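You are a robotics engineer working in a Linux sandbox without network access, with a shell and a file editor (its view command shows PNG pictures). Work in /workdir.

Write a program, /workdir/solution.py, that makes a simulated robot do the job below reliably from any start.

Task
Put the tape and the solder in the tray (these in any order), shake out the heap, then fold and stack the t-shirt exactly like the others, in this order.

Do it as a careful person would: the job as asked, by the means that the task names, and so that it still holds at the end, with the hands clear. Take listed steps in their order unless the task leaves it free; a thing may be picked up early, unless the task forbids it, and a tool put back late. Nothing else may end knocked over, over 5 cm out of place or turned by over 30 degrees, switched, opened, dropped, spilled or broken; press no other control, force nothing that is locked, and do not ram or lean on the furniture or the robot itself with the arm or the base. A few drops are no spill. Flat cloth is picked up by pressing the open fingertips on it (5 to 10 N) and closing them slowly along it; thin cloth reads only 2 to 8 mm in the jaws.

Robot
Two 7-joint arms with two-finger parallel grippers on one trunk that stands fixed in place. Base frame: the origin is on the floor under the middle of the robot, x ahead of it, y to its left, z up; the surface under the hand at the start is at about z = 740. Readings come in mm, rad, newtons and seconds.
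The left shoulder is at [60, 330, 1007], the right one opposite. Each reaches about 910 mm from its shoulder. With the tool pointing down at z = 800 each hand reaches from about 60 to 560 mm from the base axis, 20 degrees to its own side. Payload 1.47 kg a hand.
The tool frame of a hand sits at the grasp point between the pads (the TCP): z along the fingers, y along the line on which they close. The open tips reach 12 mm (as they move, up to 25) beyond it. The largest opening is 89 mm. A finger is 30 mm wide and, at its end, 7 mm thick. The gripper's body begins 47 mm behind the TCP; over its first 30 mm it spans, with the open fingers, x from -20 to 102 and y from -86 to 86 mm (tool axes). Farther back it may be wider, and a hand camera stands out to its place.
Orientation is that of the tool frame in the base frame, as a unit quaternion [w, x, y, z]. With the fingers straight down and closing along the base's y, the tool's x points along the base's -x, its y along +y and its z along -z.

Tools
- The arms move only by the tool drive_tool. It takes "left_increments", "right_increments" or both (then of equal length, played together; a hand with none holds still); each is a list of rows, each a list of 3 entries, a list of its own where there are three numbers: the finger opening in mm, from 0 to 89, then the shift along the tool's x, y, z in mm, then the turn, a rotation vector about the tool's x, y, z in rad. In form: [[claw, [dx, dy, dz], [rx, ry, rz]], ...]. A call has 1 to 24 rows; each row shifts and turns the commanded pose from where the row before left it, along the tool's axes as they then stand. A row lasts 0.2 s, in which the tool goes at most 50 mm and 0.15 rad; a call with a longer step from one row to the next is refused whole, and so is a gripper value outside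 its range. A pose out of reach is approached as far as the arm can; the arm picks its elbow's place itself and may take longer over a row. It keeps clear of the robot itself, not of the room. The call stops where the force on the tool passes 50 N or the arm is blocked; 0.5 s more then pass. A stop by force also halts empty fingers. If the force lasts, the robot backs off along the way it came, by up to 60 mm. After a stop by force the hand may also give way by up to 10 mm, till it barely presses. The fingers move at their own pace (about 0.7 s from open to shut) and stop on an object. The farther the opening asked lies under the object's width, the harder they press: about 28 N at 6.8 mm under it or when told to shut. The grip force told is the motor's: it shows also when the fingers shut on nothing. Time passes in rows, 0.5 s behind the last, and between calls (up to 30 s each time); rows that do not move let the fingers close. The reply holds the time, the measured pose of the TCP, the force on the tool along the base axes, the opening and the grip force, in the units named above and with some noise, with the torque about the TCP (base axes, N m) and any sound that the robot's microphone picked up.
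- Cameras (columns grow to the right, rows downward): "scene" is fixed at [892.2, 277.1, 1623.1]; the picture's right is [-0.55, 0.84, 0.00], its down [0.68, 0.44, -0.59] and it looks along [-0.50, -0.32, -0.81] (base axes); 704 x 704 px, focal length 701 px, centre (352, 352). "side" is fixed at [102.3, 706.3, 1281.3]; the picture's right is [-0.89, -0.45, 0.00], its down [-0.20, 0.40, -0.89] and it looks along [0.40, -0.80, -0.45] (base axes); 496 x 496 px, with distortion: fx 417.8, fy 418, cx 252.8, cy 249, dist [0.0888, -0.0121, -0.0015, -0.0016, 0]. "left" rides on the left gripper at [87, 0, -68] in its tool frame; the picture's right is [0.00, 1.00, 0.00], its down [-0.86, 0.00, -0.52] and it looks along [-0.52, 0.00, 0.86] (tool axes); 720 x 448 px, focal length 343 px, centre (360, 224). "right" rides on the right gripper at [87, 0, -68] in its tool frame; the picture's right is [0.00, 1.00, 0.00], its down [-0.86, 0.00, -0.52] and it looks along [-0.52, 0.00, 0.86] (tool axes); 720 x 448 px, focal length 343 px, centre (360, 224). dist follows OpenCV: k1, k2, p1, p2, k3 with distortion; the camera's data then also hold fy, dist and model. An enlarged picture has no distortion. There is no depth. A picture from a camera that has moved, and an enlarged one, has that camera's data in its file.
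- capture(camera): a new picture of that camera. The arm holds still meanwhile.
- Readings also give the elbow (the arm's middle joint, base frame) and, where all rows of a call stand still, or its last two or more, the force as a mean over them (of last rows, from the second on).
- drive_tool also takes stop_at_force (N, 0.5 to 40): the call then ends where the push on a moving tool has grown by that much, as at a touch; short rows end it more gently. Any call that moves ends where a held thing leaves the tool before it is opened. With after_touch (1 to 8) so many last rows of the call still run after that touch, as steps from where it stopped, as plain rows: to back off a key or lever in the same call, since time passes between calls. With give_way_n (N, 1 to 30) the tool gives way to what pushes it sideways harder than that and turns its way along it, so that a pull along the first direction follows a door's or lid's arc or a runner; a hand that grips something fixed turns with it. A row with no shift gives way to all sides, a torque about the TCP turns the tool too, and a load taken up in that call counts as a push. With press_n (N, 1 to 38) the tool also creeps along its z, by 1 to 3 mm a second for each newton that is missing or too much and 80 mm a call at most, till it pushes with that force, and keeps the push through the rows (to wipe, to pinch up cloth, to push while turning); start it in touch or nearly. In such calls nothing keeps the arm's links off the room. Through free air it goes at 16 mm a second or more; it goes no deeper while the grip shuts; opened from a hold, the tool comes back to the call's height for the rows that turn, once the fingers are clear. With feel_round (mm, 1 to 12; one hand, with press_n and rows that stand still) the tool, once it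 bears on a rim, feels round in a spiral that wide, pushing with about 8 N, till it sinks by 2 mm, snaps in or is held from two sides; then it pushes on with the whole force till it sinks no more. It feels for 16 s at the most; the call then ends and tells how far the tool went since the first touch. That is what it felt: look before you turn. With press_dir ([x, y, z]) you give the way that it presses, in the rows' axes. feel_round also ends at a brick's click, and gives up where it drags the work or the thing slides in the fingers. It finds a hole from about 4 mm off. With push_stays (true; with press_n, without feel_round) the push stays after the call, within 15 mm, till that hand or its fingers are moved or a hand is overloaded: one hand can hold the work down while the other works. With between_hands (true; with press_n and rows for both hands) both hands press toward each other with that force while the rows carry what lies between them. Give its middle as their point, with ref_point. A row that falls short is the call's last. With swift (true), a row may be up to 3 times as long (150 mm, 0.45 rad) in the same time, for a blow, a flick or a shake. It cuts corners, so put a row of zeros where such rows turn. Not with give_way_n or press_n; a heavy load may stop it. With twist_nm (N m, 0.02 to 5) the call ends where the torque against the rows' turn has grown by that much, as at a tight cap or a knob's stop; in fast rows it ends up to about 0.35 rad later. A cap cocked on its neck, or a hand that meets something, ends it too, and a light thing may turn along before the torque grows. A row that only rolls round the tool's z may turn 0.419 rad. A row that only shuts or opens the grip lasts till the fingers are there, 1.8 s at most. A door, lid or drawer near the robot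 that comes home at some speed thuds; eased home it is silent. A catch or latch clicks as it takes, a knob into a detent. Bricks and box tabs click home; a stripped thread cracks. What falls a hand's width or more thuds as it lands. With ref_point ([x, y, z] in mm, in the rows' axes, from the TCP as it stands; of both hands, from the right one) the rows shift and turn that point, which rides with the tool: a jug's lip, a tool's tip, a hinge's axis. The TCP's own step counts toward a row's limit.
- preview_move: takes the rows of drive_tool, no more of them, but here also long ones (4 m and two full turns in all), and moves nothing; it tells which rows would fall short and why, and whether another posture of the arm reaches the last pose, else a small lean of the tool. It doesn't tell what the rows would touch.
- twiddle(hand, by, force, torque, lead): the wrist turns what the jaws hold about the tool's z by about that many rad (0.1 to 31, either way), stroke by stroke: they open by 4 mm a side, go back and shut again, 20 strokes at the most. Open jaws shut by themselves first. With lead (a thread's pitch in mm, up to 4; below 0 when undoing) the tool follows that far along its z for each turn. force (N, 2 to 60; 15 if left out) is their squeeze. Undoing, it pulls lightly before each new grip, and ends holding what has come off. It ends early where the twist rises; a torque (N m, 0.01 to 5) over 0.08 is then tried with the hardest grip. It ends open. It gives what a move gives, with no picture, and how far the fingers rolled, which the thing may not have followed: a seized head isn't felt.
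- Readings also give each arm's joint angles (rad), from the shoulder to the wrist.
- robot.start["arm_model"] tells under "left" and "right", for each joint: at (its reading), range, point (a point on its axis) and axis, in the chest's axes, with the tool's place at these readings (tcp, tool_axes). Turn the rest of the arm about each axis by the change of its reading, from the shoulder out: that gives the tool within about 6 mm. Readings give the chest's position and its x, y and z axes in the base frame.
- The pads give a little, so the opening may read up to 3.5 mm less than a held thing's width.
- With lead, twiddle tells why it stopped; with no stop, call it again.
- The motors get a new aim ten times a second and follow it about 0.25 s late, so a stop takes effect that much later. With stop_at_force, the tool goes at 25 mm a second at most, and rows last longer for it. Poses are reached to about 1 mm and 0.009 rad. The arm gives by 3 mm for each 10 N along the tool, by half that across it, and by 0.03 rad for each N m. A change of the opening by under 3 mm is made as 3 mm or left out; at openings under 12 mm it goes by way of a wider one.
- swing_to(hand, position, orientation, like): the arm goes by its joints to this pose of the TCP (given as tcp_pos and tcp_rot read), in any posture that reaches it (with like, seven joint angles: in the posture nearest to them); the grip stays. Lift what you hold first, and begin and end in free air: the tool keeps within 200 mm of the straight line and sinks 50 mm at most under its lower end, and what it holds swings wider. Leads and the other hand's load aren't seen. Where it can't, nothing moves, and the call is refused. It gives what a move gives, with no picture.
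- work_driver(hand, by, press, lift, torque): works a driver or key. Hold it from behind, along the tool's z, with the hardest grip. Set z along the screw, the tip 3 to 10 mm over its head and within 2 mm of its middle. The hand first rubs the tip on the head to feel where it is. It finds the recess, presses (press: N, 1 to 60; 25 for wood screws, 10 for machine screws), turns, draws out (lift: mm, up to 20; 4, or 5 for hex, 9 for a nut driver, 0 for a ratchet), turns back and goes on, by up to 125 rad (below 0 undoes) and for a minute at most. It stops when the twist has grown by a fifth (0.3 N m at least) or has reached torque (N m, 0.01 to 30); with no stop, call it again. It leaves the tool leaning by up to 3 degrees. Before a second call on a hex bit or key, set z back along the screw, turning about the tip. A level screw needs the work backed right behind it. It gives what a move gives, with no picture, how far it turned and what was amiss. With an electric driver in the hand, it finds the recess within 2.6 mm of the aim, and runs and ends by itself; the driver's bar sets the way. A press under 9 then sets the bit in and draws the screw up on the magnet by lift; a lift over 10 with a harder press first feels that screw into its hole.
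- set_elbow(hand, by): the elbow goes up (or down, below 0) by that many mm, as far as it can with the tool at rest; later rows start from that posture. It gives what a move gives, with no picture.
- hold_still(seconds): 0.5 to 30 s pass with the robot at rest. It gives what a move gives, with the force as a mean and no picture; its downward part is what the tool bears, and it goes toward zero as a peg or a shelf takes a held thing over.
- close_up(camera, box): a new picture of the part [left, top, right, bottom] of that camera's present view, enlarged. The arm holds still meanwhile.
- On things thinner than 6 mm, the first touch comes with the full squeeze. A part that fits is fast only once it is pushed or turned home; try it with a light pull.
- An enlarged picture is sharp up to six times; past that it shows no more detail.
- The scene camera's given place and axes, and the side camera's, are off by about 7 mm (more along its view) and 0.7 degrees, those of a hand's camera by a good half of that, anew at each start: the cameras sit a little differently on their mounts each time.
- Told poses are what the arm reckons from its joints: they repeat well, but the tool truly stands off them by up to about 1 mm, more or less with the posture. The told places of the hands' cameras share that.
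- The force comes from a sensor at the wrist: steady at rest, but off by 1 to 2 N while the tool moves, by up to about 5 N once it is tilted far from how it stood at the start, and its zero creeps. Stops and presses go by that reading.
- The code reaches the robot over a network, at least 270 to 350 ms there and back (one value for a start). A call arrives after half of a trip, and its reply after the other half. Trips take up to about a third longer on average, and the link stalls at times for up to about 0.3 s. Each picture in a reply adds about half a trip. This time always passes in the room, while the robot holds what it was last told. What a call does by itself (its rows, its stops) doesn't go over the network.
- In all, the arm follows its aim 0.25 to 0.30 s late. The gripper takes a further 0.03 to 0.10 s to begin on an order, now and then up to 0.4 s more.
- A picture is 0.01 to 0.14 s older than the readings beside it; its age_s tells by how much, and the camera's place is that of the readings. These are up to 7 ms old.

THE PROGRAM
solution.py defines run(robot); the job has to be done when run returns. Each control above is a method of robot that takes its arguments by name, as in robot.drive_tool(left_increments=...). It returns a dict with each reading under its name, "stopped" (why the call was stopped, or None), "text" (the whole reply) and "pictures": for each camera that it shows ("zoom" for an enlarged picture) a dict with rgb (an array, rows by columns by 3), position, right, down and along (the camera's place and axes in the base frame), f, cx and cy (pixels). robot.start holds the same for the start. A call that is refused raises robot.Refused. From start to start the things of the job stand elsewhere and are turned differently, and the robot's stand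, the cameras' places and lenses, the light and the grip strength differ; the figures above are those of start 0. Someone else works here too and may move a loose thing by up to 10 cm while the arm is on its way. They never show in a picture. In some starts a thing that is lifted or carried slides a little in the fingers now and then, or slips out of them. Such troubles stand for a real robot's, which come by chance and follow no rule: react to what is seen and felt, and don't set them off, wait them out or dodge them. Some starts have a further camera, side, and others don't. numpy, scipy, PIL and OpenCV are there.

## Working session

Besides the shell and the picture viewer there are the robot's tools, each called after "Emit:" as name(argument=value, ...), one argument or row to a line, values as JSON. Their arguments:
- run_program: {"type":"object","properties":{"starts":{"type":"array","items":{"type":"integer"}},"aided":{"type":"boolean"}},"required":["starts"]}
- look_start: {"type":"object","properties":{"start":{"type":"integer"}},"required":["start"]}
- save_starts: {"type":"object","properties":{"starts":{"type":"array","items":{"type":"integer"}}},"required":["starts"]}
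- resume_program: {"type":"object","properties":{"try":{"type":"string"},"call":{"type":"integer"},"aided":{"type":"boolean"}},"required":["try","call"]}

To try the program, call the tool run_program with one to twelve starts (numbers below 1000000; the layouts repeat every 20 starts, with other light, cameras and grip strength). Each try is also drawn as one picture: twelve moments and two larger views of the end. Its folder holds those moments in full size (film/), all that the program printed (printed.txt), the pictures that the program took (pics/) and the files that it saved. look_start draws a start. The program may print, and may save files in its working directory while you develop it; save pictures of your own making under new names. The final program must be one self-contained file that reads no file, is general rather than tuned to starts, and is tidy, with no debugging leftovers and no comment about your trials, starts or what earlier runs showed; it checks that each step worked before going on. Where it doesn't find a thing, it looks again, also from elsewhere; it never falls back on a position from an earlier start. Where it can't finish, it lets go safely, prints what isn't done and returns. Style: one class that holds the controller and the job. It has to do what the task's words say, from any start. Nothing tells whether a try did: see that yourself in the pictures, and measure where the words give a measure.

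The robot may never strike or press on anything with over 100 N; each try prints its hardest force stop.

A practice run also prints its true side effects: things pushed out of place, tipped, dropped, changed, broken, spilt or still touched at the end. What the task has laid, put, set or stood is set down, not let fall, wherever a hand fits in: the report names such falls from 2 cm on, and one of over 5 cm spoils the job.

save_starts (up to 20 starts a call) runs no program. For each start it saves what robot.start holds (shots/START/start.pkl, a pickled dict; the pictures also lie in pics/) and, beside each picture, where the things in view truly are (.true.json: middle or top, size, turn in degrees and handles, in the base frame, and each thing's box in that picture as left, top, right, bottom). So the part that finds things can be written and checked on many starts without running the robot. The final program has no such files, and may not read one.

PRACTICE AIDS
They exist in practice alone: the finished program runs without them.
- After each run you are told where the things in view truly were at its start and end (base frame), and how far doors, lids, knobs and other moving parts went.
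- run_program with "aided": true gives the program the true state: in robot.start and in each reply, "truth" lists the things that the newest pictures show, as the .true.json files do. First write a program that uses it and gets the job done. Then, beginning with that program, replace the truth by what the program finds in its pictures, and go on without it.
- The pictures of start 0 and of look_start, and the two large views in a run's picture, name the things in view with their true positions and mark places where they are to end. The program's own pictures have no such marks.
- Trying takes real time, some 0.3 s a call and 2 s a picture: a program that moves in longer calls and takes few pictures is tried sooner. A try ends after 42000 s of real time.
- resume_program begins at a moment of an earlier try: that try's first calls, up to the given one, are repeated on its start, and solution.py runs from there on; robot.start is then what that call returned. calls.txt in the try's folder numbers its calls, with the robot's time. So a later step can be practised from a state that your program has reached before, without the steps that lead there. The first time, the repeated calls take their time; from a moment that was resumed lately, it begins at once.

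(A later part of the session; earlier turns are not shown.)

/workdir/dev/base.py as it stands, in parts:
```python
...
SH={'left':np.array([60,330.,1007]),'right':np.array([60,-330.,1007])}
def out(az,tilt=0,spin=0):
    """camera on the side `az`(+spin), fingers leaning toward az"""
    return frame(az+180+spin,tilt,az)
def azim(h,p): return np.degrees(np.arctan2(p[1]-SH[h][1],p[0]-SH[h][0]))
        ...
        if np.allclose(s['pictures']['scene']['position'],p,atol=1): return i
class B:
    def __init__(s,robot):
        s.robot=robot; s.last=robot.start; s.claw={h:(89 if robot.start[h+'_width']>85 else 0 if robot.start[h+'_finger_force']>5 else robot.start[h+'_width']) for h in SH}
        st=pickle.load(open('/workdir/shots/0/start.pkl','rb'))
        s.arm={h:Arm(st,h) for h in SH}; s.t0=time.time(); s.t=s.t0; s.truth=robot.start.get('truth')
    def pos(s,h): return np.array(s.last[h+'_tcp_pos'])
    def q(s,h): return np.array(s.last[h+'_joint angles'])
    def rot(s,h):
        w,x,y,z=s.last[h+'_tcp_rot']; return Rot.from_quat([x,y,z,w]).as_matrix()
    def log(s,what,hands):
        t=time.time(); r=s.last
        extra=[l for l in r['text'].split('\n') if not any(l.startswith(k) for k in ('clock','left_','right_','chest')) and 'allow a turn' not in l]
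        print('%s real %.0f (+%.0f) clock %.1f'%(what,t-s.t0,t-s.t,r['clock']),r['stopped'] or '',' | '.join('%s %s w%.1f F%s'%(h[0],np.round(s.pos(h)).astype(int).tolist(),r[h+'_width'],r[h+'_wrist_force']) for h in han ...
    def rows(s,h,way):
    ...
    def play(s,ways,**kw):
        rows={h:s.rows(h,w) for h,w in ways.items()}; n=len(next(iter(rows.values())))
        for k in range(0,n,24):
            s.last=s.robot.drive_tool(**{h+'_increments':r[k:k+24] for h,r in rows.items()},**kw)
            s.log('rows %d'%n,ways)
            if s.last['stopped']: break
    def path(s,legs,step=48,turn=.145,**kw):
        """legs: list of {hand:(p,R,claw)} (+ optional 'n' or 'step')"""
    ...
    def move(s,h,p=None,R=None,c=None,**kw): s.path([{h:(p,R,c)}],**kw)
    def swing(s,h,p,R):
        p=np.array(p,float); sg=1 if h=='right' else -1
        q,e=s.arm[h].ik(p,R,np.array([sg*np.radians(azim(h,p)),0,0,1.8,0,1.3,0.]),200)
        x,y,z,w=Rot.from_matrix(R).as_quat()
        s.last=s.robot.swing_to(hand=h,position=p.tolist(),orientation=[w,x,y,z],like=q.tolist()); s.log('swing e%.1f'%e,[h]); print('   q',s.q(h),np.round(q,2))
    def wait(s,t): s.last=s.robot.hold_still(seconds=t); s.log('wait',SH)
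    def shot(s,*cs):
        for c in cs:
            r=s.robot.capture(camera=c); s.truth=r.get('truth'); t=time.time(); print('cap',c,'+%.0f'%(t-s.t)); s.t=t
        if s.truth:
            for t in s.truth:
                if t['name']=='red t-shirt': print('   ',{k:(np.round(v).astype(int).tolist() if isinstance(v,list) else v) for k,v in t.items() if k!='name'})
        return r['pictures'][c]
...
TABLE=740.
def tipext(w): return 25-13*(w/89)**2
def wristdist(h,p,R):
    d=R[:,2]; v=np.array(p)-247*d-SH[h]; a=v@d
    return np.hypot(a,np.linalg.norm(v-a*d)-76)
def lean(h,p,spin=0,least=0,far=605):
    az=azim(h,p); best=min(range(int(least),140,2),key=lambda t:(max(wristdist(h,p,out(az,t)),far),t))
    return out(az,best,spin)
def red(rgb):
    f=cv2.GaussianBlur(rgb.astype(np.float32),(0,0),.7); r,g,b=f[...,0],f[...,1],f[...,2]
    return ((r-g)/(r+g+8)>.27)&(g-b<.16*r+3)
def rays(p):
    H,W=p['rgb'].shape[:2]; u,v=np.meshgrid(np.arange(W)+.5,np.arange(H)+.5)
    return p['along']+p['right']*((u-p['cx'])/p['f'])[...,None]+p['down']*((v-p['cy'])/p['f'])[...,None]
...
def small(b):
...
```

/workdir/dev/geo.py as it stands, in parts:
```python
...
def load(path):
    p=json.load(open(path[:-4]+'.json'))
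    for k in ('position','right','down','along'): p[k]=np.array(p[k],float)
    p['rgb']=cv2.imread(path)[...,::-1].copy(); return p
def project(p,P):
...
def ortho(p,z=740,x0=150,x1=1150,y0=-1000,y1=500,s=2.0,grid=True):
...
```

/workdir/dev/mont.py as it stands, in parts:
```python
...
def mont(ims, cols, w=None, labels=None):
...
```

View /workdir/view/a.png

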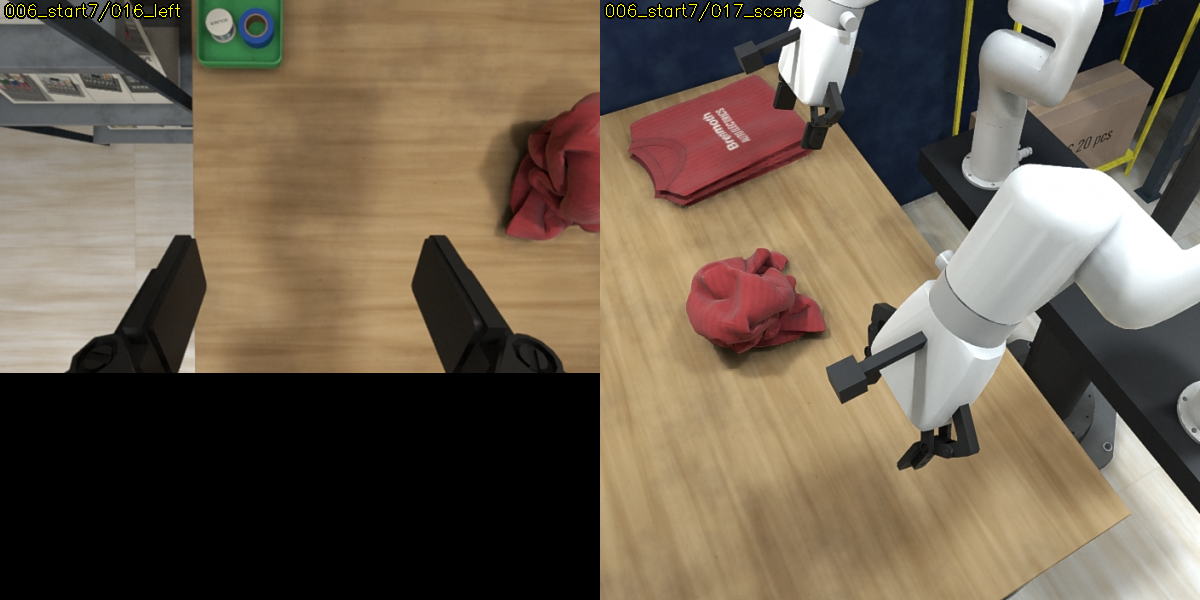

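```bash
cd /workdir; python3 - <<'E'
s=open('dev/base.py').read()
s=s.replace("def tipext(w): return 25-13*(w/89)**2","def tipext(w): return 25.6-.00265*(w-19)**2")
s=s.replace("class B:","import builtins\n_log=[]\ndef print(*a,**k):\n    with open('log.txt','a') as f: builtins.print(*a,file=f)\nsay=builtins.print\nclass B:",1)
s=s.replace("r['stopped'] or ''","(r['stopped'] or '')[:75]").replace("and 'allow a turn' not in l]","and 'allow a turn' not in l and not l.startswith('stopped')]")
s=s.replace("""        rows={h:s.rows(h,w) for h,w in ways.items()}; n=len(next(iter(rows.values())))
        for k in range(0,n,24):
            s.last=s.robot.drive_tool(**{h+'_increments':r[k:k+24] for h,r in rows.items()},**kw)
            s.log('rows %d'%n,ways)
            if s.last['stopped']: break
""","""        n=len(next(iter(ways.values()))); k=0
        while k<n:
            rows={h:s.rows(h,w[k:k+24]) for h,w in ways.items()}
            lim=(149.,.44) if kw.get('swift') else (49.9,.149)
            for rr in rows.values():
                for r in rr:
                    for j in (1,2):
                        m=np.linalg.norm(r[j])
                        if m>lim[j-1]: r[j]=(np.array(r[j])*lim[j-1]/m).tolist()
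            s.last=s.robot.drive_tool(**{h+'_increments':r for h,r in rows.items()},**kw)
            s.log('rows %d/%d'%(k,n),ways)
            st=s.last['stopped']
            if st and 'left the tool' in st: k+=int(st.split('row ')[1].split()[0])
            elif st: break
            else: k+=24
""")
s=s.replace("s.swing_dummy","").replace("; print('   q',s.q(h),np.round(q,2))","")
s+='''
X0,X1,Y0,Y1,PX=100,1100,-950,450,2.
GX,GY=np.meshgrid(np.arange(X1,X0,-PX),np.arange(Y1,Y0,-PX),indexing='ij')
def topdown(p,z=744):
    uv=project(p,np.stack([GX,GY,np.full_like(GX,z)],-1)).astype(np.float32)-.5
    im=cv2.remap(p['rgb'],uv[...,0],uv[...,1],cv2.INTER_LINEAR)
    m=cv2.remap(red(p['rgb']).astype(np.uint8),uv[...,0],uv[...,1],cv2.INTER_NEAREST)>0
    return im,m,im.max(-1)>0
def biggest(m):
    n,lab,st,_=cv2.connectedComponentsWithStats(cv2.morphologyEx(m.astype(np.uint8),cv2.MORPH_OPEN,np.ones((2,2),np.uint8)))
    return lab==1+np.argmax(st[1:,4]) if n>1 else m&False
def unit(a): return np.array([np.cos(np.radians(a)),np.sin(np.radians(a))])
def wrap(a): return (a+180)%360-180
def pinchframe(h,xy,along):
    """fingers' broad side along azimuth `along` (closing across it)"""
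    az=azim(h,xy); best=None
    for a in np.arange(az-90,az+91,5):
        off=abs((a-along+90)%180-90)
        for t in range(0,50,5):
            if wristdist(h,[xy[0],xy[1],766],out(a,t))<632:
                if best is None or off+t<best[0]: best=(off+t,a,t)
                break
    return best[1:] if best else (az,45)
def pinchpos(xy,a,t,w,h=0):
    e=tipext(w); r=np.radians(t); q=np.array(xy[:2])-unit(a)*(e*np.sin(r)-10*min(1,t/15))
    return np.array([q[0],q[1],TABLE+h+e*np.cos(r)+15*np.sin(r)])
def pinch(b,goals,w=60,h=0):
    F={k:pinchframe(k,xy,al) for k,(xy,al) in goals.items()}; print('pinch',goals,F)
    def leg(w,dz,**kw): return dict({k:(pinchpos(goals[k][0],*F[k],w,h+dz),out(*F[k]),w) for k in goals},**kw)
    b.path([leg(w,70),leg(w,12),leg(w,0)])
    b.path([leg(v,0) for v in (w*.8,w*.6,w*.4,w*.2,0)])
def other(h): return 'left' if h=='right' else 'right'
def via(h,p0,p1,c=None,n=3,**kw):
    return [(q,lean(h,q,**kw),c) for q in (np.array(p0)+(np.array(p1,float)-p0)*k/n for k in range(1,n+1))]
def shake(b,hands,d=(0,0,-110),n=3):
    b.play({h:[(b.pos(h)+np.array(d)*k,b.rot(h),None) for k in [1,0]*n+[0]] for h in hands},swift=True)
def bottom(b,h,pic):
    d=rays(pic)[red(pic['rgb'])]; c=pic['position']; P=b.pos(h); n=P-c; n[2]=0; n/=np.linalg.norm(n)
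    t=((P-c)@n)/(d@n); Q=c+d*t[:,None]; ok=(np.linalg.norm((Q-P)[:,:2],axis=1)<170)&(t>0)
    T=c+d*((770-c[2])/d[:,2])[:,None]; ok&=~((d[:,2]<0)&(T[:,1]<-470)&(T[:,1]>-950)&(T[:,0]<800))
    return np.sort(Q[ok,2])[20] if ok.sum()>60 else None
def hang(b,h):
    """h holds: lift, shake, measure, drag down; returns trailing tip"""
    o=other(h); sg=1 if h=='left' else -1
    top=np.array([470,-sg*10,1640.]); eye=np.array([330,-sg*400,1000.]); Re=out(azim(o,top)+sg*25,95)
    p0=b.pos(h); up=p0+[0,0,150]
    legs=[{h:(up,None,None),o:(b.pos(o)+[0,-sg*60,0],None,89)}]
    e0=b.pos(o)+[0,-sg*60,0]
    for k,g in enumerate(via(h,up,top)):
        legs.append({h:g,o:(eye,Re,89)} if k==1 else {h:g,o:([430,-sg*430,1080],out(0,60),89)} if k==0 else {h:g})
    b.path(legs); shake(b,[h])
    z=bottom(b,h,b.shot(o)); 
    if z is None:
        top[2]-=300; b.move(h,top,lean(h,top)); z=bottom(b,h,b.shot(o))
    L=b.pos(h)[2]-z; print('LENGTH',L)
    p1=np.array([500,-sg*60,min(TABLE+L+20,1640)]); p2=np.array([500,sg*340,max(TABLE+L-300,800)])
    eye=[520,-sg*120,1120]
    b.path([{h:(p1,lean(h,p1),None),o:([450,-sg*380,1080],out(0,50),89)},{h:((p1+p2)/2,lean(h,(p1+p2)/2),None)},{h:(p2,lean(h,p2,least=30),None),o:(eye,out(sg*30,28),89)}])
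    pic=b.shot(o); im,m,_=topdown(pic); m=biggest(m&(GY>-480))
    P=np.stack([GX[m],GY[m]],1); d=np.linalg.norm(P-p2[:2],axis=1)*(sg*(p2[1]-P[:,1])>0); tip=P[np.argmax(d)]
    near=P[np.linalg.norm(P-tip,axis=1)<45]; v=near.mean(0)-tip; v/=np.linalg.norm(v)
    g=tip+v*22; cv2.circle(im,(int((Y1-g[1])/PX),int((X1-g[0])/PX)),5,(0,255,0),1); cv2.imwrite('tip%d.png'%b.last['clock'],im[...,::-1])
    return L,g,np.degrees(np.arctan2(v[1],v[0]))
def heaptip(b):
    pics=[]
    for p,R in (([600,-130,1100],out(20,25)),([600,-340,1100],out(0,25))):
        b.move('right',p,R,89); pics.append(b.shot('right'))
    m=np.ones_like(GX,bool)
    for p in pics: m&=topdown(p)[1]
    m=biggest(m&(GY>-480)); P=np.stack([GX[m],GY[m]],1); c=P.mean(0)
    tip=P[np.argmax(np.linalg.norm(P-c,axis=1))]
    near=P[np.linalg.norm(P-tip,axis=1)<45]; v=near.mean(0)-tip; v/=np.linalg.norm(v)
    return tip+v*20,np.degrees(np.arctan2(v[1],v[0]))
def both(pl,pr,c=None,least=0,**kw):
    return dict({'left':(np.array(pl,float),lean('left',pl,least=least),c),'right':(np.array(pr,float),lean('right',pr,least=least),c)},**kw)
def stretch(b,most=200):
    l,r=b.pos('left'),b.pos('right'); u=(l-r)/np.linalg.norm(l-r)
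    b.path([{'left':(l+u*most/2,None,None),'right':(r-u*most/2,None,None)}],step=5,stop_at_force=3)
    print('TAUT',np.linalg.norm(b.pos('left')-b.pos('right')))
def overview(b):
    b.path([{'left':([480,120,1280],out(0,28),89),'right':([480,-330,1280],out(0,28),89)}]); return b.shot('left'),b.shot('right')
'''
open('dev/base.py','w').write(s)
E
cat > solution.py <<'E'
import sys; sys.path.insert(0,'/workdir/dev')
from base import *
def run(robot):
    b=B(robot); small(b)
    b.move('left',[500,350,1050],out(0,30),89)
    g,a=heaptip(b); b.move('right',[g[0],g[1],980],out(*pinchframe('right',g,a))); pinch(b,{'right':(g,a)})
    L0,g,a=hang(b,'right'); pinch(b,{'left':(g,a)})
    L1,g,a=hang(b,'left'); pinch(b,{'right':(g,a)})
    d=(L1-130)/2; yc=-60
    b.path([{'right':(b.pos('right')+[0,0,100],None,None)},both([420,yc+d,1150],[420,yc-d,1150]),both([400,yc+d,1380],[400,yc-d,1380])])
    stretch(b,240); shake(b,SH); b.shot('scene','side')
    l,r=b.pos('left')[1]-5,b.pos('right')[1]+5
    b.path([both([300,l,1330],[300,r,1330]),both([550,l,1060],[550,r,1060]),both([800,l,810],[800,r,810])])
    b.path([both([800,l,810],[800,r,810],60),both([750,l,950],[750,r,950],89)])
    overview(b); say(L0,L1,l-r,b.last['clock'],time.time()-b.t0)
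E
```

```text
(no output)
```

Emit:
run_program(
  starts=[0,2,6,7,3,4,8,5],
  aided=true,
)

```text
start 0: the program ran to its end; ended at 139 s after 44 calls; force stops 0; side effects: odds tray was pushed out of place; odds tape was dropped, not set down; tape was let fall 6 cm into its place; picture: runs/007_start0/film.png
truly, at the start (base frame, mm): tape middle [350.0, -37.0, 749.0], turned -94.0 degrees; tray top [410.0, 95.0, 744.0], turned -107.0 degrees; solder middle [403.0, -437.0, 752.0], turned 97.0 degrees; red t-shirt middle [641.0, -240.0, 793.0], its own corners (two of the hem, then the upper outer ends) [[736.0, -268.0, 742.0], [687.0, -249.0, 741.0], [739.0, -159.0, 753.0], [719.0, -193.0, 744.0]], the middle of its top edge [617.0, -242.0, 833.0], 12% lying open; tray middle [410.0, 95.0, 753.0], turned -107.0 degrees
truly, at the end (base frame, mm): tape middle [897.0, 281.0, 753.0], turned -61.0 degrees; tray top [881.0, 298.0, 744.0], turned -91.0 degrees; solder middle [885.0, 328.0, 756.0], turned 112.0 degrees; red t-shirt middle [694.0, -68.0, 747.0], its own corners (two of the hem, then the upper outer ends) [[791.0, 318.0, 742.0], [600.0, 24.0, 742.0], [895.0, -419.0, 763.0], [431.0, 42.0, 745.0]], the middle of its top edge [550.0, -288.0, 742.0], 62% lying open
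735.9005587216934 796.8288683982796 724.2 138.0 3441.372303247452

start 2: the program ran to its end; ended at 133 s after 43 calls; force stops 0; side effects: odds tray was pushed out of place; picture: runs/007_start2/film.png
truly, at the start (base frame, mm): tape middle [349.0, -92.0, 749.0], turned -103.0 degrees; tray top [475.0, 88.0, 744.0], turned -73.0 degrees; solder middle [385.0, -419.0, 752.0], turned 61.0 degrees; red t-shirt middle [646.0, -241.0, 779.0], its own corners (two of the hem, then the upper outer ends) [[774.0, -246.0, 742.0], [634.0, -275.0, 741.0], [749.0, -133.0, 742.0], [731.0, -308.0, 741.0]], the middle of its top edge [512.0, -209.0, 744.0], 13% lying open; tray middle [475.0, 88.0, 753.0], turned -73.0 degrees
truly, at the end (base frame, mm): tape middle [880.0, 275.0, 753.0], turned -112.0 degrees; tray top [877.0, 301.0, 744.0], turned -90.0 degrees; solder middle [889.0, 335.0, 756.0], turned 43.0 degrees; red t-shirt middle [732.0, -69.0, 748.0], its own corners (two of the hem, then the upper outer ends) [[525.0, -107.0, 752.0], [792.0, -366.0, 762.0], [538.0, -255.0, 741.0], [832.0, 309.0, 772.0]], the middle of its top edge [571.0, 107.0, 742.0], 55% lying open
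758.7405821198215 700.269654384249 698.3 132.2 3106.989938020706

start 6: the program ran to its end; ended at 146 s after 43 calls; force stops 0; side effects: odds tray was pushed out of place; picture: runs/007_start6/film.png
truly, at the start (base frame, mm): tape middle [348.0, -52.0, 749.0], turned -59.0 degrees; tray top [418.0, 139.0, 744.0], turned -67.0 degrees; solder middle [367.0, -414.0, 752.0], turned 96.0 degrees; red t-shirt middle [646.0, -219.0, 779.0], its own corners (two of the hem, then the upper outer ends) [[518.0, -214.0, 742.0], [658.0, -184.0, 741.0], [543.0, -326.0, 742.0], [561.0, -151.0, 741.0]], the middle of its top edge [781.0, -251.0, 744.0], 13% lying open; tray middle [418.0, 139.0, 753.0], turned -67.0 degrees
truly, at the end (base frame, mm): tape middle [891.0, 274.0, 753.0], turned -81.0 degrees; tray top [888.0, 298.0, 744.0], turned -90.0 degrees; solder middle [890.0, 337.0, 756.0], turned 76.0 degrees; red t-shirt middle [734.0, -72.0, 748.0], its own corners (two of the hem, then the upper outer ends) [[842.0, 302.0, 764.0], [614.0, 33.0, 750.0], [853.0, -452.0, 744.0], [488.0, 63.0, 741.0]], the middle of its top edge [569.0, -276.0, 747.0], 56% lying open
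722.6223245989303 683.6759910784517 721.8 145.2 3685.8882184028625

start 7: the program ran to its end; ended at 147 s after 43 calls; force stops 0; side effects: odds tray was pushed out of place; picture: runs/007_start7/film.png
truly, at the start (base frame, mm): tape middle [380.0, -46.0, 749.0], turned -57.0 degrees; tray top [406.0, 91.0, 744.0], turned -99.0 degrees; solder middle [405.0, -417.0, 752.0], turned 90.0 degrees; red t-shirt middle [651.0, -219.0, 793.0], its own corners (two of the hem, then the upper outer ends) [[556.0, -192.0, 742.0], [605.0, -211.0, 741.0], [553.0, -301.0, 753.0], [573.0, -267.0, 744.0]], the middle of its top edge [675.0, -218.0, 833.0], 12% lying open; tray middle [406.0, 91.0, 753.0], turned -99.0 degrees
truly, at the end (base frame, mm): tray top [887.0, 303.0, 744.0], turned -90.0 degrees; solder middle [885.0, 331.0, 756.0], turned 101.0 degrees; red t-shirt middle [727.0, -36.0, 751.0], its own corners (two of the hem, then the upper outer ends) [[577.0, -108.0, 776.0], [826.0, -427.0, 761.0], [442.0, -167.0, 742.0], [872.0, 303.0, 789.0]], the middle of its top edge [640.0, 140.0, 745.0], 51% lying open
675.5494289157365 706.3373897671743 718.7 146.1 3734.7721581459045

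start 3: the program ran to its end; ended at 134 s after 49 calls; force stops 2, the hardest at 109 N; side effects: shirt on the floor; odds tray was pushed out of place; picture: runs/007_start3/film.png
truly, at the start (base frame, mm): tape middle [376.0, -89.0, 749.0], turned -97.0 degrees; tray top [442.0, 77.0, 744.0], turned -104.0 degrees; solder middle [362.0, -452.0, 752.0], turned 119.0 degrees; red t-shirt middle [641.0, -241.0, 793.0], its own corners (two of the hem, then the upper outer ends) [[736.0, -268.0, 742.0], [687.0, -249.0, 741.0], [739.0, -159.0, 753.0], [719.0, -193.0, 744.0]], the middle of its top edge [617.0, -242.0, 833.0], 12% lying open; tray middle [442.0, 77.0, 753.0], turned -104.0 degrees
truly, at the end (base frame, mm): tape middle [804.0, 260.0, 753.0], turned -81.0 degrees; tray top [804.0, 294.0, 744.0], turned -88.0 degrees; solder middle [808.0, 333.0, 756.0], turned 134.0 degrees; red t-shirt middle [440.0, 838.0, 38.0], its own corners (two of the hem, then the upper outer ends) [[260.0, 943.0, 2.0], [430.0, 904.0, 29.0], [453.0, 847.0, 1.0], [530.0, 834.0, 12.0]], the middle of its top edge [412.0, 743.0, 31.0], 16% lying open
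752.2915507752642 4885.17963676701 1716.8 133.3 3646.171395301819

start 4: the program ran to its end; ended at 142 s after 43 calls; force stops 0; side effects: odds tray was pushed out of place; picture: runs/007_start4/film.png
truly, at the start (base frame, mm): tape middle [354.0, -44.0, 749.0], turned -87.0 degrees; tray top [465.0, 98.0, 744.0], turned -80.0 degrees; solder middle [350.0, -426.0, 752.0], turned 119.0 degrees; red t-shirt middle [646.0, -241.0, 779.0], its own corners (two of the hem, then the upper outer ends) [[774.0, -246.0, 742.0], [634.0, -275.0, 741.0], [749.0, -133.0, 742.0], [731.0, -308.0, 741.0]], the middle of its top edge [512.0, -209.0, 744.0], 13% lying open; tray middle [465.0, 98.0, 753.0], turned -80.0 degrees
truly, at the end (base frame, mm): tape middle [888.0, 284.0, 753.0], turned -98.0 degrees; tray top [892.0, 302.0, 744.0], turned -90.0 degrees; solder middle [348.0, -397.0, 752.0], turned 107.0 degrees; red t-shirt middle [741.0, -122.0, 747.0], its own corners (two of the hem, then the upper outer ends) [[528.0, 73.0, 742.0], [788.0, 288.0, 759.0], [536.0, -91.0, 741.0], [668.0, -433.0, 756.0]], the middle of its top edge [755.0, -388.0, 753.0], 55% lying open
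724.946630919681 711.9745913899054 677.2 141.0 3571.8241589069366

start 8: the program ran to its end; ended at 137 s after 44 calls; force stops 0; side effects: odds tray was pushed out of place; picture: runs/007_start8/film.png
truly, at the start (base frame, mm): tape middle [365.0, -44.0, 749.0], turned -76.0 degrees; tray top [404.0, 90.0, 744.0], turned -80.0 degrees; solder middle [379.0, -450.0, 752.0], turned 110.0 degrees; red t-shirt middle [646.0, -219.0, 779.0], its own corners (two of the hem, then the upper outer ends) [[518.0, -214.0, 742.0], [658.0, -184.0, 741.0], [543.0, -326.0, 742.0], [561.0, -151.0, 741.0]], the middle of its top edge [781.0, -251.0, 744.0], 13% lying open; tray middle [404.0, 90.0, 753.0], turned -80.0 degrees
truly, at the end (base frame, mm): tape middle [882.0, 279.0, 753.0], turned -85.0 degrees; tray top [882.0, 301.0, 744.0], turned -90.0 degrees; solder middle [884.0, 332.0, 756.0], turned 102.0 degrees; red t-shirt middle [731.0, -84.0, 748.0], its own corners (two of the hem, then the upper outer ends) [[847.0, 332.0, 776.0], [605.0, 3.0, 759.0], [838.0, -459.0, 744.0], [499.0, 50.0, 741.0]], the middle of its top edge [578.0, -290.0, 750.0], 55% lying open
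732.4405694401114 727.5313387245128 752.4000000000001 136.1 3398.414908885956

start 5: the program ran to its end; ended at 137 s after 43 calls; force stops 0; side effects: odds tray was pushed out of place; picture: runs/007_start5/film.png
truly, at the start (base frame, mm): tape middle [345.0, -86.0, 749.0], turned -66.0 degrees; tray top [458.0, 103.0, 744.0], turned -74.0 degrees; solder middle [369.0, -415.0, 752.0], turned 102.0 degrees; red t-shirt middle [651.0, -219.0, 793.0], its own corners (two of the hem, then the upper outer ends) [[556.0, -192.0, 742.0], [605.0, -210.0, 741.0], [553.0, -300.0, 753.0], [573.0, -267.0, 744.0]], the middle of its top edge [675.0, -217.0, 833.0], 12% lying open; tray middle [458.0, 103.0, 753.0], turned -74.0 degrees
truly, at the end (base frame, mm): tape middle [879.0, 273.0, 753.0], turned -80.0 degrees; tray top [877.0, 300.0, 744.0], turned -90.0 degrees; solder middle [878.0, 326.0, 756.0], turned 85.0 degrees; red t-shirt middle [824.0, 7.0, 763.0], its own corners (two of the hem, then the upper outer ends) [[828.0, 290.0, 772.0], [775.0, 24.0, 741.0], [831.0, -392.0, 755.0], [806.0, 300.0, 782.0]], the middle of its top edge [712.0, -50.0, 742.0], 28% lying open
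725.6795065318437 657.4436961414692 693.1 136.2 3668.3237557411194
```

```bash
cd /workdir; cut -c1-230 runs/007_start0/log.txt
```

```text
swing e0.2 real 2 (+2) clock 3.7  l [450, 330, 1050] w88.7 F[0.2, 0.2, -0.2] 
swing e0.0 real 4 (+2) clock 7.5  r [400, -200, 950] w88.7 F[0.3, -0.2, 0.0] 
rows 0/10 real 8 (+4) clock 11.7  r [350, -36, 765] w52.4 F[0.3, -0.1, -0.1] 
rows 0/10 real 11 (+3) clock 14.2 stopped in row 7 (right hand): the held thing left the tool; the commanded  r [406, 73, 786] w46.2 F[-0.7, -0.4, 2.2] 
rows 7/10 real 13 (+2) clock 15.9  r [402, 68, 849] w64.3 F[0.3, 0.4, -0.5] 
rows 0/14 real 16 (+3) clock 20.9  r [404, -438, 769] w39.4 F[0.4, -0.3, 0.0] 
rows 0/19 real 20 (+4) clock 25.7  r [419, 125, 850] w49.6 F[0.0, -0.6, -1.3] 
rows 0/10 real 22 (+2) clock 29.4  r [502, -249, 1100] w88.4 F[0.4, 0.4, -0.4] 
rows 0/9 real 25 (+3) clock 33.2  l [390, 167, 777] w2.7 F[-0.3, 0.0, 0.1] 
rows 0/23 real 32 (+7) clock 39.6  l [820, 363, 878] w24.1 F[-0.1, -0.3, 0.1] 
rows 0/8 real 34 (+2) clock 42.2  l [500, 350, 1052] w88.7 F[0.2, 0.8, 0.4] 
rows 0/4 real 35 (+1) clock 43.9  r [601, -130, 1100] w88.4 F[-0.1, 0.4, -0.1] 
cap right +1
    {'centre': [641, -240, 793], 'corners': [[603, -126, 755], [563, -329, 858], [737, -342, 762], [726, -123, 743]], 'top_z': 900.0, 'own_corners': [[736, -268, 742], [687, -249, 741], [739, -159, 753], [719, -193, 744]], 'lies_o
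rows 0/5 real 37 (+1) clock 46.2  r [599, -341, 1099] w88.4 F[0.3, -0.3, 0.1] 
cap right +1
    {'centre': [641, -240, 793], 'corners': [[603, -126, 755], [563, -329, 858], [737, -342, 762], [726, -123, 743]], 'top_z': 900.0, 'own_corners': [[736, -268, 742], [687, -249, 741], [739, -159, 753], [719, -193, 744]], 'lies_o
rows 0/8 real 40 (+2) clock 50.1  r [716, -148, 981] w88.4 F[0.6, 0.4, -0.3] 
pinch {'right': (array([ 714.33806461, -146.24805413]), np.float64(-125.66864900247961))} {'right': (np.float64(55.6858633646862), 0)}
rows 0/7 real 52 (+13) clock 52.4  r [714, -145, 765] w59.8 F[-0.9, -0.2, 6.1] 
rows 0/5 real 308 (+255) clock 59.6  r [715, -144, 769] w6.8 F[-1.5, 1.5, 10.0] 
rows 0/26 real 628 (+320) clock 66.1  l [330, 399, 1002] w88.7 F[-0.4, -0.1, 0.1] | r [494, -5, 1562] w6.5 F[-0.1, -0.1, -1.4] 
rows 24/26 real 683 (+55) clock 67.4  l [331, 400, 1000] w88.7 F[-0.6, -0.5, 0.2] | r [470, 10, 1640] w6.5 F[-0.5, 0.2, -1.2] 
rows 0/7 real 841 (+158) clock 71.1  r [469, 10, 1640] w6.5 F[0.3, 0.1, -2.4] 
cap left +15
    {'centre': [491, 35, 1248], 'corners': [[456, -53, 1187], [534, -59, 1126], [564, 86, 1048], [454, 137, 966]], 'top_z': 1677.0, 'own_corners': [[525, 26, 898], [520, 10, 1133], [480, 16, 1651], [448, 93, 964]], 'lies_open': 0.
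LENGTH 735.9005587216934
rows 0/22 real 1128 (+271) clock 77.7  l [521, 122, 1119] w88.7 F[-0.1, 0.2, -0.2] | r [502, -338, 1176] w6.1 F[0.2, 0.2, -0.9] 
cap left +18
    {'centre': [494, -178, 845], 'corners': [[444, -313, 986], [539, -340, 1086], [579, 90, 750], [405, 67, 745]], 'top_z': 1189.0, 'own_corners': [[546, 52, 742], [540, -228, 745], [517, -341, 1170], [450, 47, 741]], 'lies_open':
pinch {'left': (array([566.85846662,  69.02985941]), np.float64(-120.42654667359912))} {'left': (np.float64(57.757069506962466), 0)}
rows 0/14 real 1321 (+176) clock 81.9  l [568, 69, 763] w59.8 F[-1.0, 0.2, 3.3] 
rows 0/5 real 1514 (+192) clock 85.6  l [568, 68, 767] w5.1 F[0.3, -0.2, 5.9] 
rows 0/31 real 1813 (+300) clock 92.1  l [506, 15, 1396] w5.1 F[-0.1, 0.0, -1.3] | r [330, -401, 999] w88.7 F[-0.2, 0.2, 0.0] 
rows 24/31 real 1894 (+81) clock 94.5  l [470, -11, 1640] w5.1 F[-0.4, -0.4, -1.5] | r [331, -400, 1000] w88.7 F[0.4, -0.8, -0.3] 
rows 0/7 real 1995 (+101) clock 97.5  l [469, -10, 1640] w5.1 F[-0.2, -0.5, -1.2] 
cap right +11
    {'centre': [483, -22, 1201], 'corners': [[380, -2, 963], [473, -140, 895], [574, 4, 1257], [559, 73, 1079]], 'top_z': 1656.0, 'own_corners': [[493, -29, 1620], [574, 4, 1257], [473, -117, 891], [487, 52, 1083]], 'lies_open': 0
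LENGTH 796.8288683982796
rows 0/22 real 2233 (+227) clock 104.1  l [500, 339, 1237] w5.1 F[-0.5, -0.2, -0.8] | r [520, -121, 1119] w88.7 F[0.4, 0.3, 0.0] 
cap right +15
    {'centre': [470, 224, 857], 'corners': [[414, 365, 829], [468, -77, 758], [549, -9, 764], [522, 398, 861]], 'top_z': 1242.0, 'own_corners': [[493, 340, 1202], [513, 396, 838], [475, -66, 741], [438, 325, 741]], 'lies_open': 0.
pinch {'right': (array([475.61357916, -57.35942316]), np.float64(69.75276506167135))} {'right': (np.float64(68.26468861925443), 0)}
rows 0/10 real 2372 (+123) clock 107.5  r [475, -57, 762] w59.8 F[0.4, -0.3, 1.4] 
rows 0/5 real 2714 (+342) clock 115.6  r [476, -57, 765] w3.7 F[-0.4, -1.8, 4.4] 
rows 0/18 real 2984 (+271) clock 120.8  l [400, 274, 1380] w5.1 F[-0.4, -0.7, -0.5] | r [403, -394, 1377] w3.7 F[0.1, 0.9, -1.3] 
rows 0/25 real 3107 (+123) clock 123.5 stopped in row 9 (right hand): the force on the tool changed by as much as  l [400, 307, 1380] w5.1 F[0.0, -2.6, -0.9] | r [402, -428, 1377] w3.7 F[-0.2, 2.2, -1.0] 
TAUT 734.8091520932493
rows 0/7 real 3243 (+135) clock 126.5  l [400, 307, 1380] w5.1 F[0.5, -2.6, -0.7] | r [402, -427, 1378] w3.7 F[0.1, 2.5, -0.6] 
cap scene +12
cap side +18
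    {'centre': [406, -64, 1226], 'corners': [[370, 310, 1353], [386, -424, 1370], [443, -432, 1368], [414, 306, 1367]], 'top_z': 1394.0, 'own_corners': [[389, 310, 1347], [427, 26, 1103], [403, -428, 1352], [405, 65, 916]], 'lies_
rows 0/19 real 3404 (+131) clock 132.3  l [798, 303, 809] w5.1 F[0.0, -1.2, -0.8] | r [799, -423, 808] w3.7 F[0.1, 1.6, -1.1] 
rows 0/5 real 3437 (+33) clock 135.0  l [750, 303, 949] w88.7 F[0.5, -0.2, -0.1] | r [750, -422, 951] w88.7 F[0.2, -0.2, -0.7] 
rows 0/10 real 3440 (+3) clock 138.0  l [479, 121, 1280] w88.7 F[-0.3, -0.6, -0.4] | r [482, -328, 1282] w88.7 F[-0.4, -0.3, -0.7] 
cap left +1
    {'centre': [694, -68, 747], 'corners': [[430, 67, 747], [593, -356, 751], [911, -413, 745], [819, 327, 763]], 'top_z': 778.0, 'own_corners': [[791, 318, 742], [600, 24, 742], [895, -419, 763], [431, 42, 745]], 'lies_open': 0.6
cap right +1
    {'centre': [694, -68, 747], 'corners': [[430, 67, 747], [593, -356, 751], [911, -413, 745], [819, 327, 763]], 'top_z': 778.0, 'own_corners': [[791, 318, 742], [600, 24, 742], [895, -419, 763], [431, 42, 745]], 'lies_open': 0.6
```

```bash
cd /workdir; cat > dev/final_view.py <<'E'
import sys,glob
from geo import *; from mont import mont
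def mosaic(fs,s=1.6,z=744,**k):
    ims=[ortho(load(f),z,s=s,grid=False,**k).astype(float) for f in fs]
    w=[(cv2.erode((i.max(-1)>55).astype(np.uint8),np.ones((9,9)))>0)*1.+1e-3*(i.max(-1)>0)+1e-9 for i in ims]
    out=ims[0].copy(); best=w[0]
    for i,x in zip(ims[1:],w[1:]):
        red=(i[...,2]>1.7*i[...,1])&(x>.5); red0=(out[...,2]>1.7*out[...,1])&(best>.5)
        m=(x>best)|(red&~red0); out[m]=i[m]; best=np.maximum(best,x)
    return out.astype(np.uint8)
if __name__=='__main__':
    ims=[];labs=[]
    for d in sys.argv[2:]:
        fs=[sorted(glob.glob(f'{d}/pics/*_{c}.png'))[-1] for c in ('left','right')]
        ims.append(mosaic(fs,x0=200,x1=1000,y0=-650,y1=400,s=1.7)); labs.append(d.split('/')[-1])
    cv2.imwrite(sys.argv[1],mont(ims,3,None,labs))
E
python3 dev/final_view.py view/a.png runs/007_start[0245678]
```

```text
(no output)
```

View /workdir/view/a.png

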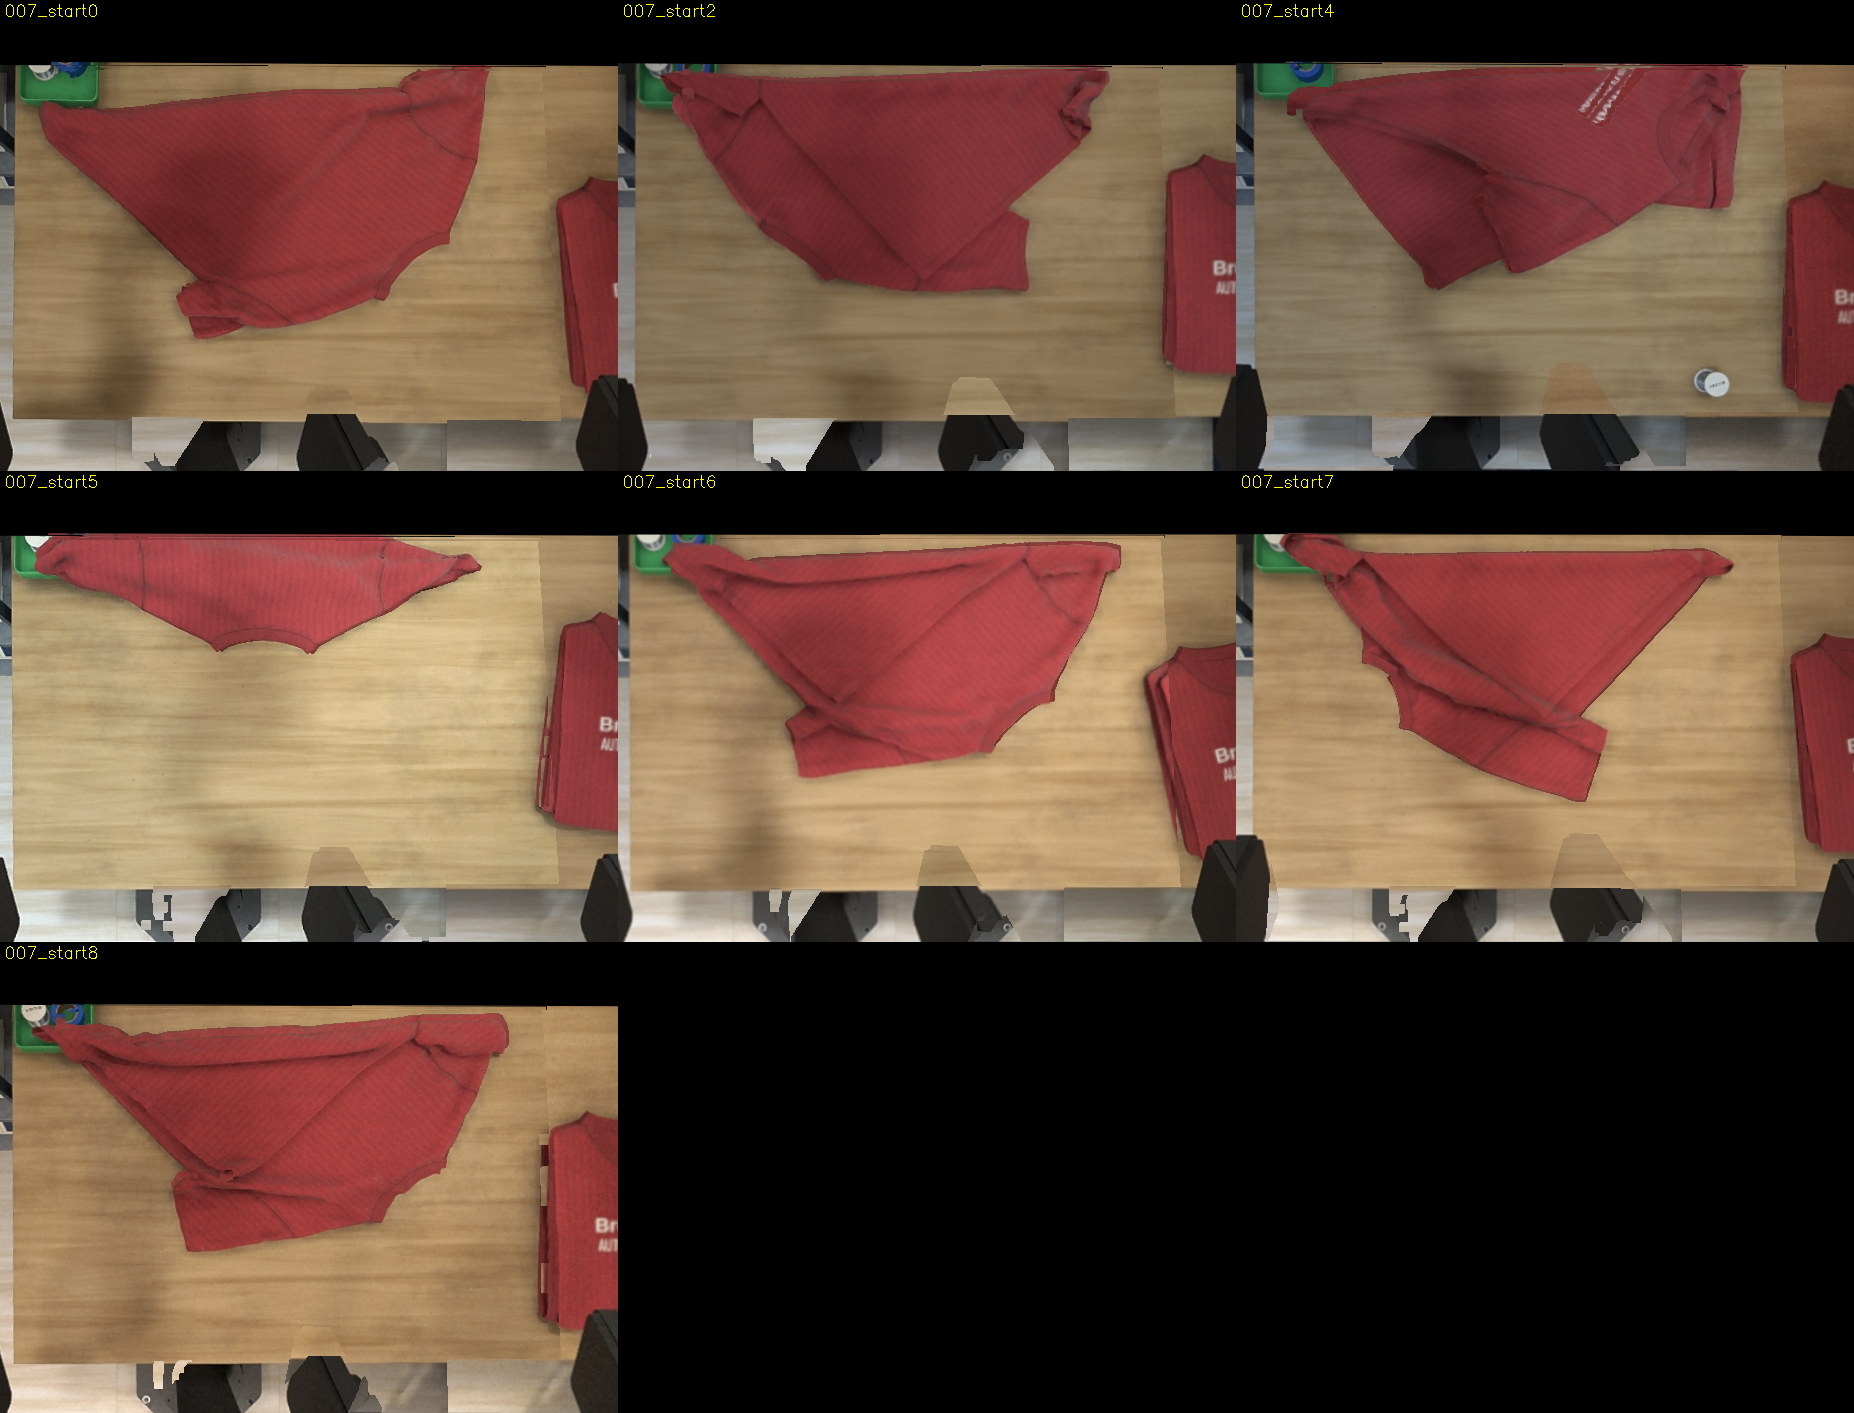

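```bash
cd /workdir; cut -c1-260 runs/007_start3/log.txt | grep -v centre | sed -n '8,48p'; cd dev; python3 -c "
from final_view import *
ims=[]
for i in (2,6,7,0):
    d=f'../runs/007_start{i}'
    fs=[sorted(glob.glob(f'{d}/pics/*_{c}.png'))[-1] for c in ('left','right')]
    m=mosaic(fs,x0=400,x1=900,y0=-550,y1=350,s=1.0)
    m=np.clip(m*1.25,0,255).astype(np.uint8)
    m[::50,::5]=255; m[::5,::50]=255
    ims.append(m)
cv2.imwrite('../view/a.png',mont(ims,2))
"
```

```text
rows 0/9 real 23 (+2) clock 32.4  l [417, 148, 777] w2.9 F[0.4, 0.0, -0.3] 
rows 0/23 real 31 (+8) clock 37.0  l [766, 358, 777] w2.9 F[-2.0, 0.1, 4.6] ['left hand out of reach, approached as far as the arm can: row 17 (row 17: joint 1 at its end (1 is at the shoulder); short by 29.0 mm and 0.0 rad)']
rows 0/8 real 33 (+2) clock 39.8  l [500, 350, 1047] w88.8 F[-0.2, 0.1, 0.0] 
rows 0/4 real 34 (+1) clock 41.7  r [601, -131, 1099] w88.3 F[0.3, -0.3, 0.4] 
cap right +1
rows 0/5 real 36 (+1) clock 44.1  r [600, -340, 1101] w88.3 F[-0.2, 0.0, -0.1] 
cap right +1
rows 0/8 real 39 (+2) clock 48.0  r [712, -142, 979] w88.3 F[0.4, -0.1, 0.2] 
pinch {'right': (array([ 712.03207348, -141.33898616]), np.float64(-119.89395836763074))} {'right': (np.float64(61.13743771735247), 0)}
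rows 0/7 real 51 (+12) clock 50.2  r [712, -142, 765] w60.0 F[-0.3, -0.4, 5.5] 
rows 0/5 real 120 (+69) clock 52.9  r [713, -139, 768] w7.7 F[-0.3, 1.4, 8.3] 
rows 0/26 real 358 (+238) clock 59.4  l [331, 400, 1000] w88.8 F[0.6, 0.0, -0.2] | r [496, -7, 1564] w7.7 F[-1.2, 0.1, 0.2] 
rows 24/26 real 412 (+54) clock 60.8  l [330, 400, 1000] w88.8 F[0.7, 0.5, -0.1] | r [471, 10, 1640] w7.7 F[-0.8, 0.2, 0.5] 
rows 0/7 real 529 (+116) clock 63.7  r [470, 10, 1640] w7.7 F[-1.1, 0.3, 0.6] 
cap left +12
LENGTH 752.2915507752642
rows 0/22 real 778 (+237) clock 69.5  l [519, 120, 1121] w88.8 F[-0.3, 0.4, -0.1] | r [500, -340, 1193] w7.2 F[-0.1, 0.0, 0.2] 
cap left +20
pinch {'left': (array([480.85955489,  32.18663378]), np.float64(-82.5315768384843))} {'left': (np.float64(-80.2844173574061), 0)}
rows 0/10 real 965 (+167) clock 72.8  l [482, 31, 763] w60.5 F[0.0, -0.5, 5.1] 
rows 0/5 real 1394 (+429) clock 80.3  l [482, 32, 768] w7.2 F[2.0, 0.2, 8.9] 
rows 0/26 real 1631 (+236) clock 84.1  l [480, 26, 1005] w7.2 F[-0.5, -0.1, -0.9] | r [464, -415, 1138] w88.8 F[-0.2, 0.0, 0.1] ['left hand out of reach, approached as far as the arm can: row 7 (row 7: joint 3, 5, 6 at its end (1 is at the shoulder); short by 
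rows 24/26 real 1695 (+65) clock 85.4  l [494, -8, 1058] w7.2 F[-0.1, -0.1, -1.7] | r [430, -411, 1101] w88.8 F[-0.2, -0.1, 0.0] 
rows 0/7 real 1867 (+171) clock 88.6  l [494, -8, 1060] w7.2 F[-0.1, 0.0, -1.2] 
cap right +12
LENGTH 4885.17963676701
rows 0/91 real 2056 (+177) clock 93.0  l [500, -58, 1602] w7.2 F[0.6, 0.1, -1.5] | r [450, -380, 1080] w88.8 F[-0.6, 0.1, 0.7] ['left hand out of reach, approached as far as the arm can: row 13 (row 13: the arm is stretched; short by 36.0 mm and 0.105 rad)']
rows 24/91 real 2105 (+49) clock 94.1  l [500, -57, 1607] w7.2 F[0.8, 0.4, -1.9] | r [450, -380, 1080] w88.8 F[-0.4, -0.1, 0.9] ['left hand out of reach, approached as far as the arm can: row 1 (row 1: the arm is stretched; short by 46.0 mm and 0.14 rad)']
rows 48/91 real 2159 (+55) clock 95.1  l [499, -57, 1609] w7.2 F[0.6, 0.6, -1.2] | r [451, -380, 1080] w88.8 F[-0.6, 0.1, 0.9] ['left hand out of reach, approached as far as the arm can: row 1 (row 1: the arm is stretched; short by 47.0 mm and 0.14 rad)']
rows 72/91 real 2262 (+102) clock 97.1  l [499, -56, 1610] w7.2 F[0.9, 0.6, -1.7] | r [463, -333, 1087] w88.8 F[-0.6, -0.2, 0.2] ['left hand out of reach, approached as far as the arm can: row 1 (row 1: the arm is stretched; short by 49.0 mm and 0.14 rad)']
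cap right +17
pinch {'right': (array([753.46342484,  52.07855866]), np.float64(124.73937081070953))} {'right': (np.float64(-16.14648996248642), 35)}
rows 0/15 real 2484 (+206) clock 101.5  r [752, 54, 767] w60.0 F[-0.1, 0.3, 0.2] 
rows 0/5 real 2655 (+170) clock 104.8  r [750, 53, 768] w0.0 F[0.0, 0.2, 0.1] 
rows 0/61 real 3094 (+440) clock 111.8  l [473, 781, 1443] w6.7 F[0.5, 0.7, -1.7] | r [634, -840, 968] w0.0 F[-0.1, 0.1, -0.1] ['left hand out of reach, approached as far as the arm can: row 22 (row 22: the arm is stretched; short by 13.0 mm and 0.0 rad)']
rows 24/61 real 3169 (+74) clock 113.1  l [472, 792, 1440] w6.7 F[0.4, 0.5, -1.5] | r [626, -889, 974] w0.0 F[-0.6, 0.2, 0.0] ['left hand out of reach, approached as far as the arm can: row 1 (row 1: the arm is stretched; short by 38.0 mm and 0.087 rad)']
rows 48/61 real 3245 (+77) clock 114.5 stopped in row 3 (right hand): the force on the tool passed its limit at 10 l [472, 815, 1436] w6.7 F[1.0, 0.4, -1.0] | r [624, -911, 976] w0.0 F[-1.2, 3.7, 0.5] ['left hand out of reach, approached as far as the arm can:
rows 0/24 real 3298 (+53) clock 115.7 stopped in row 2 (right hand): the force on the tool changed by as much as  l [472, 816, 1435] w6.7 F[0.5, 0.7, -1.5] | r [624, -911, 976] w0.0 F[-0.4, 2.2, 0.0] ['left hand out of reach, approached as far as the arm can: 
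TAUT 1793.6923732903588
rows 0/7 real 3495 (+196) clock 122.8  l [472, 816, 1435] w6.7 F[0.6, 0.5, -1.7] | r [624, -911, 976] w0.0 F[0.1, 2.2, 0.6] ['stops so far: 1, the hardest at 109 N']
cap scene +7
```

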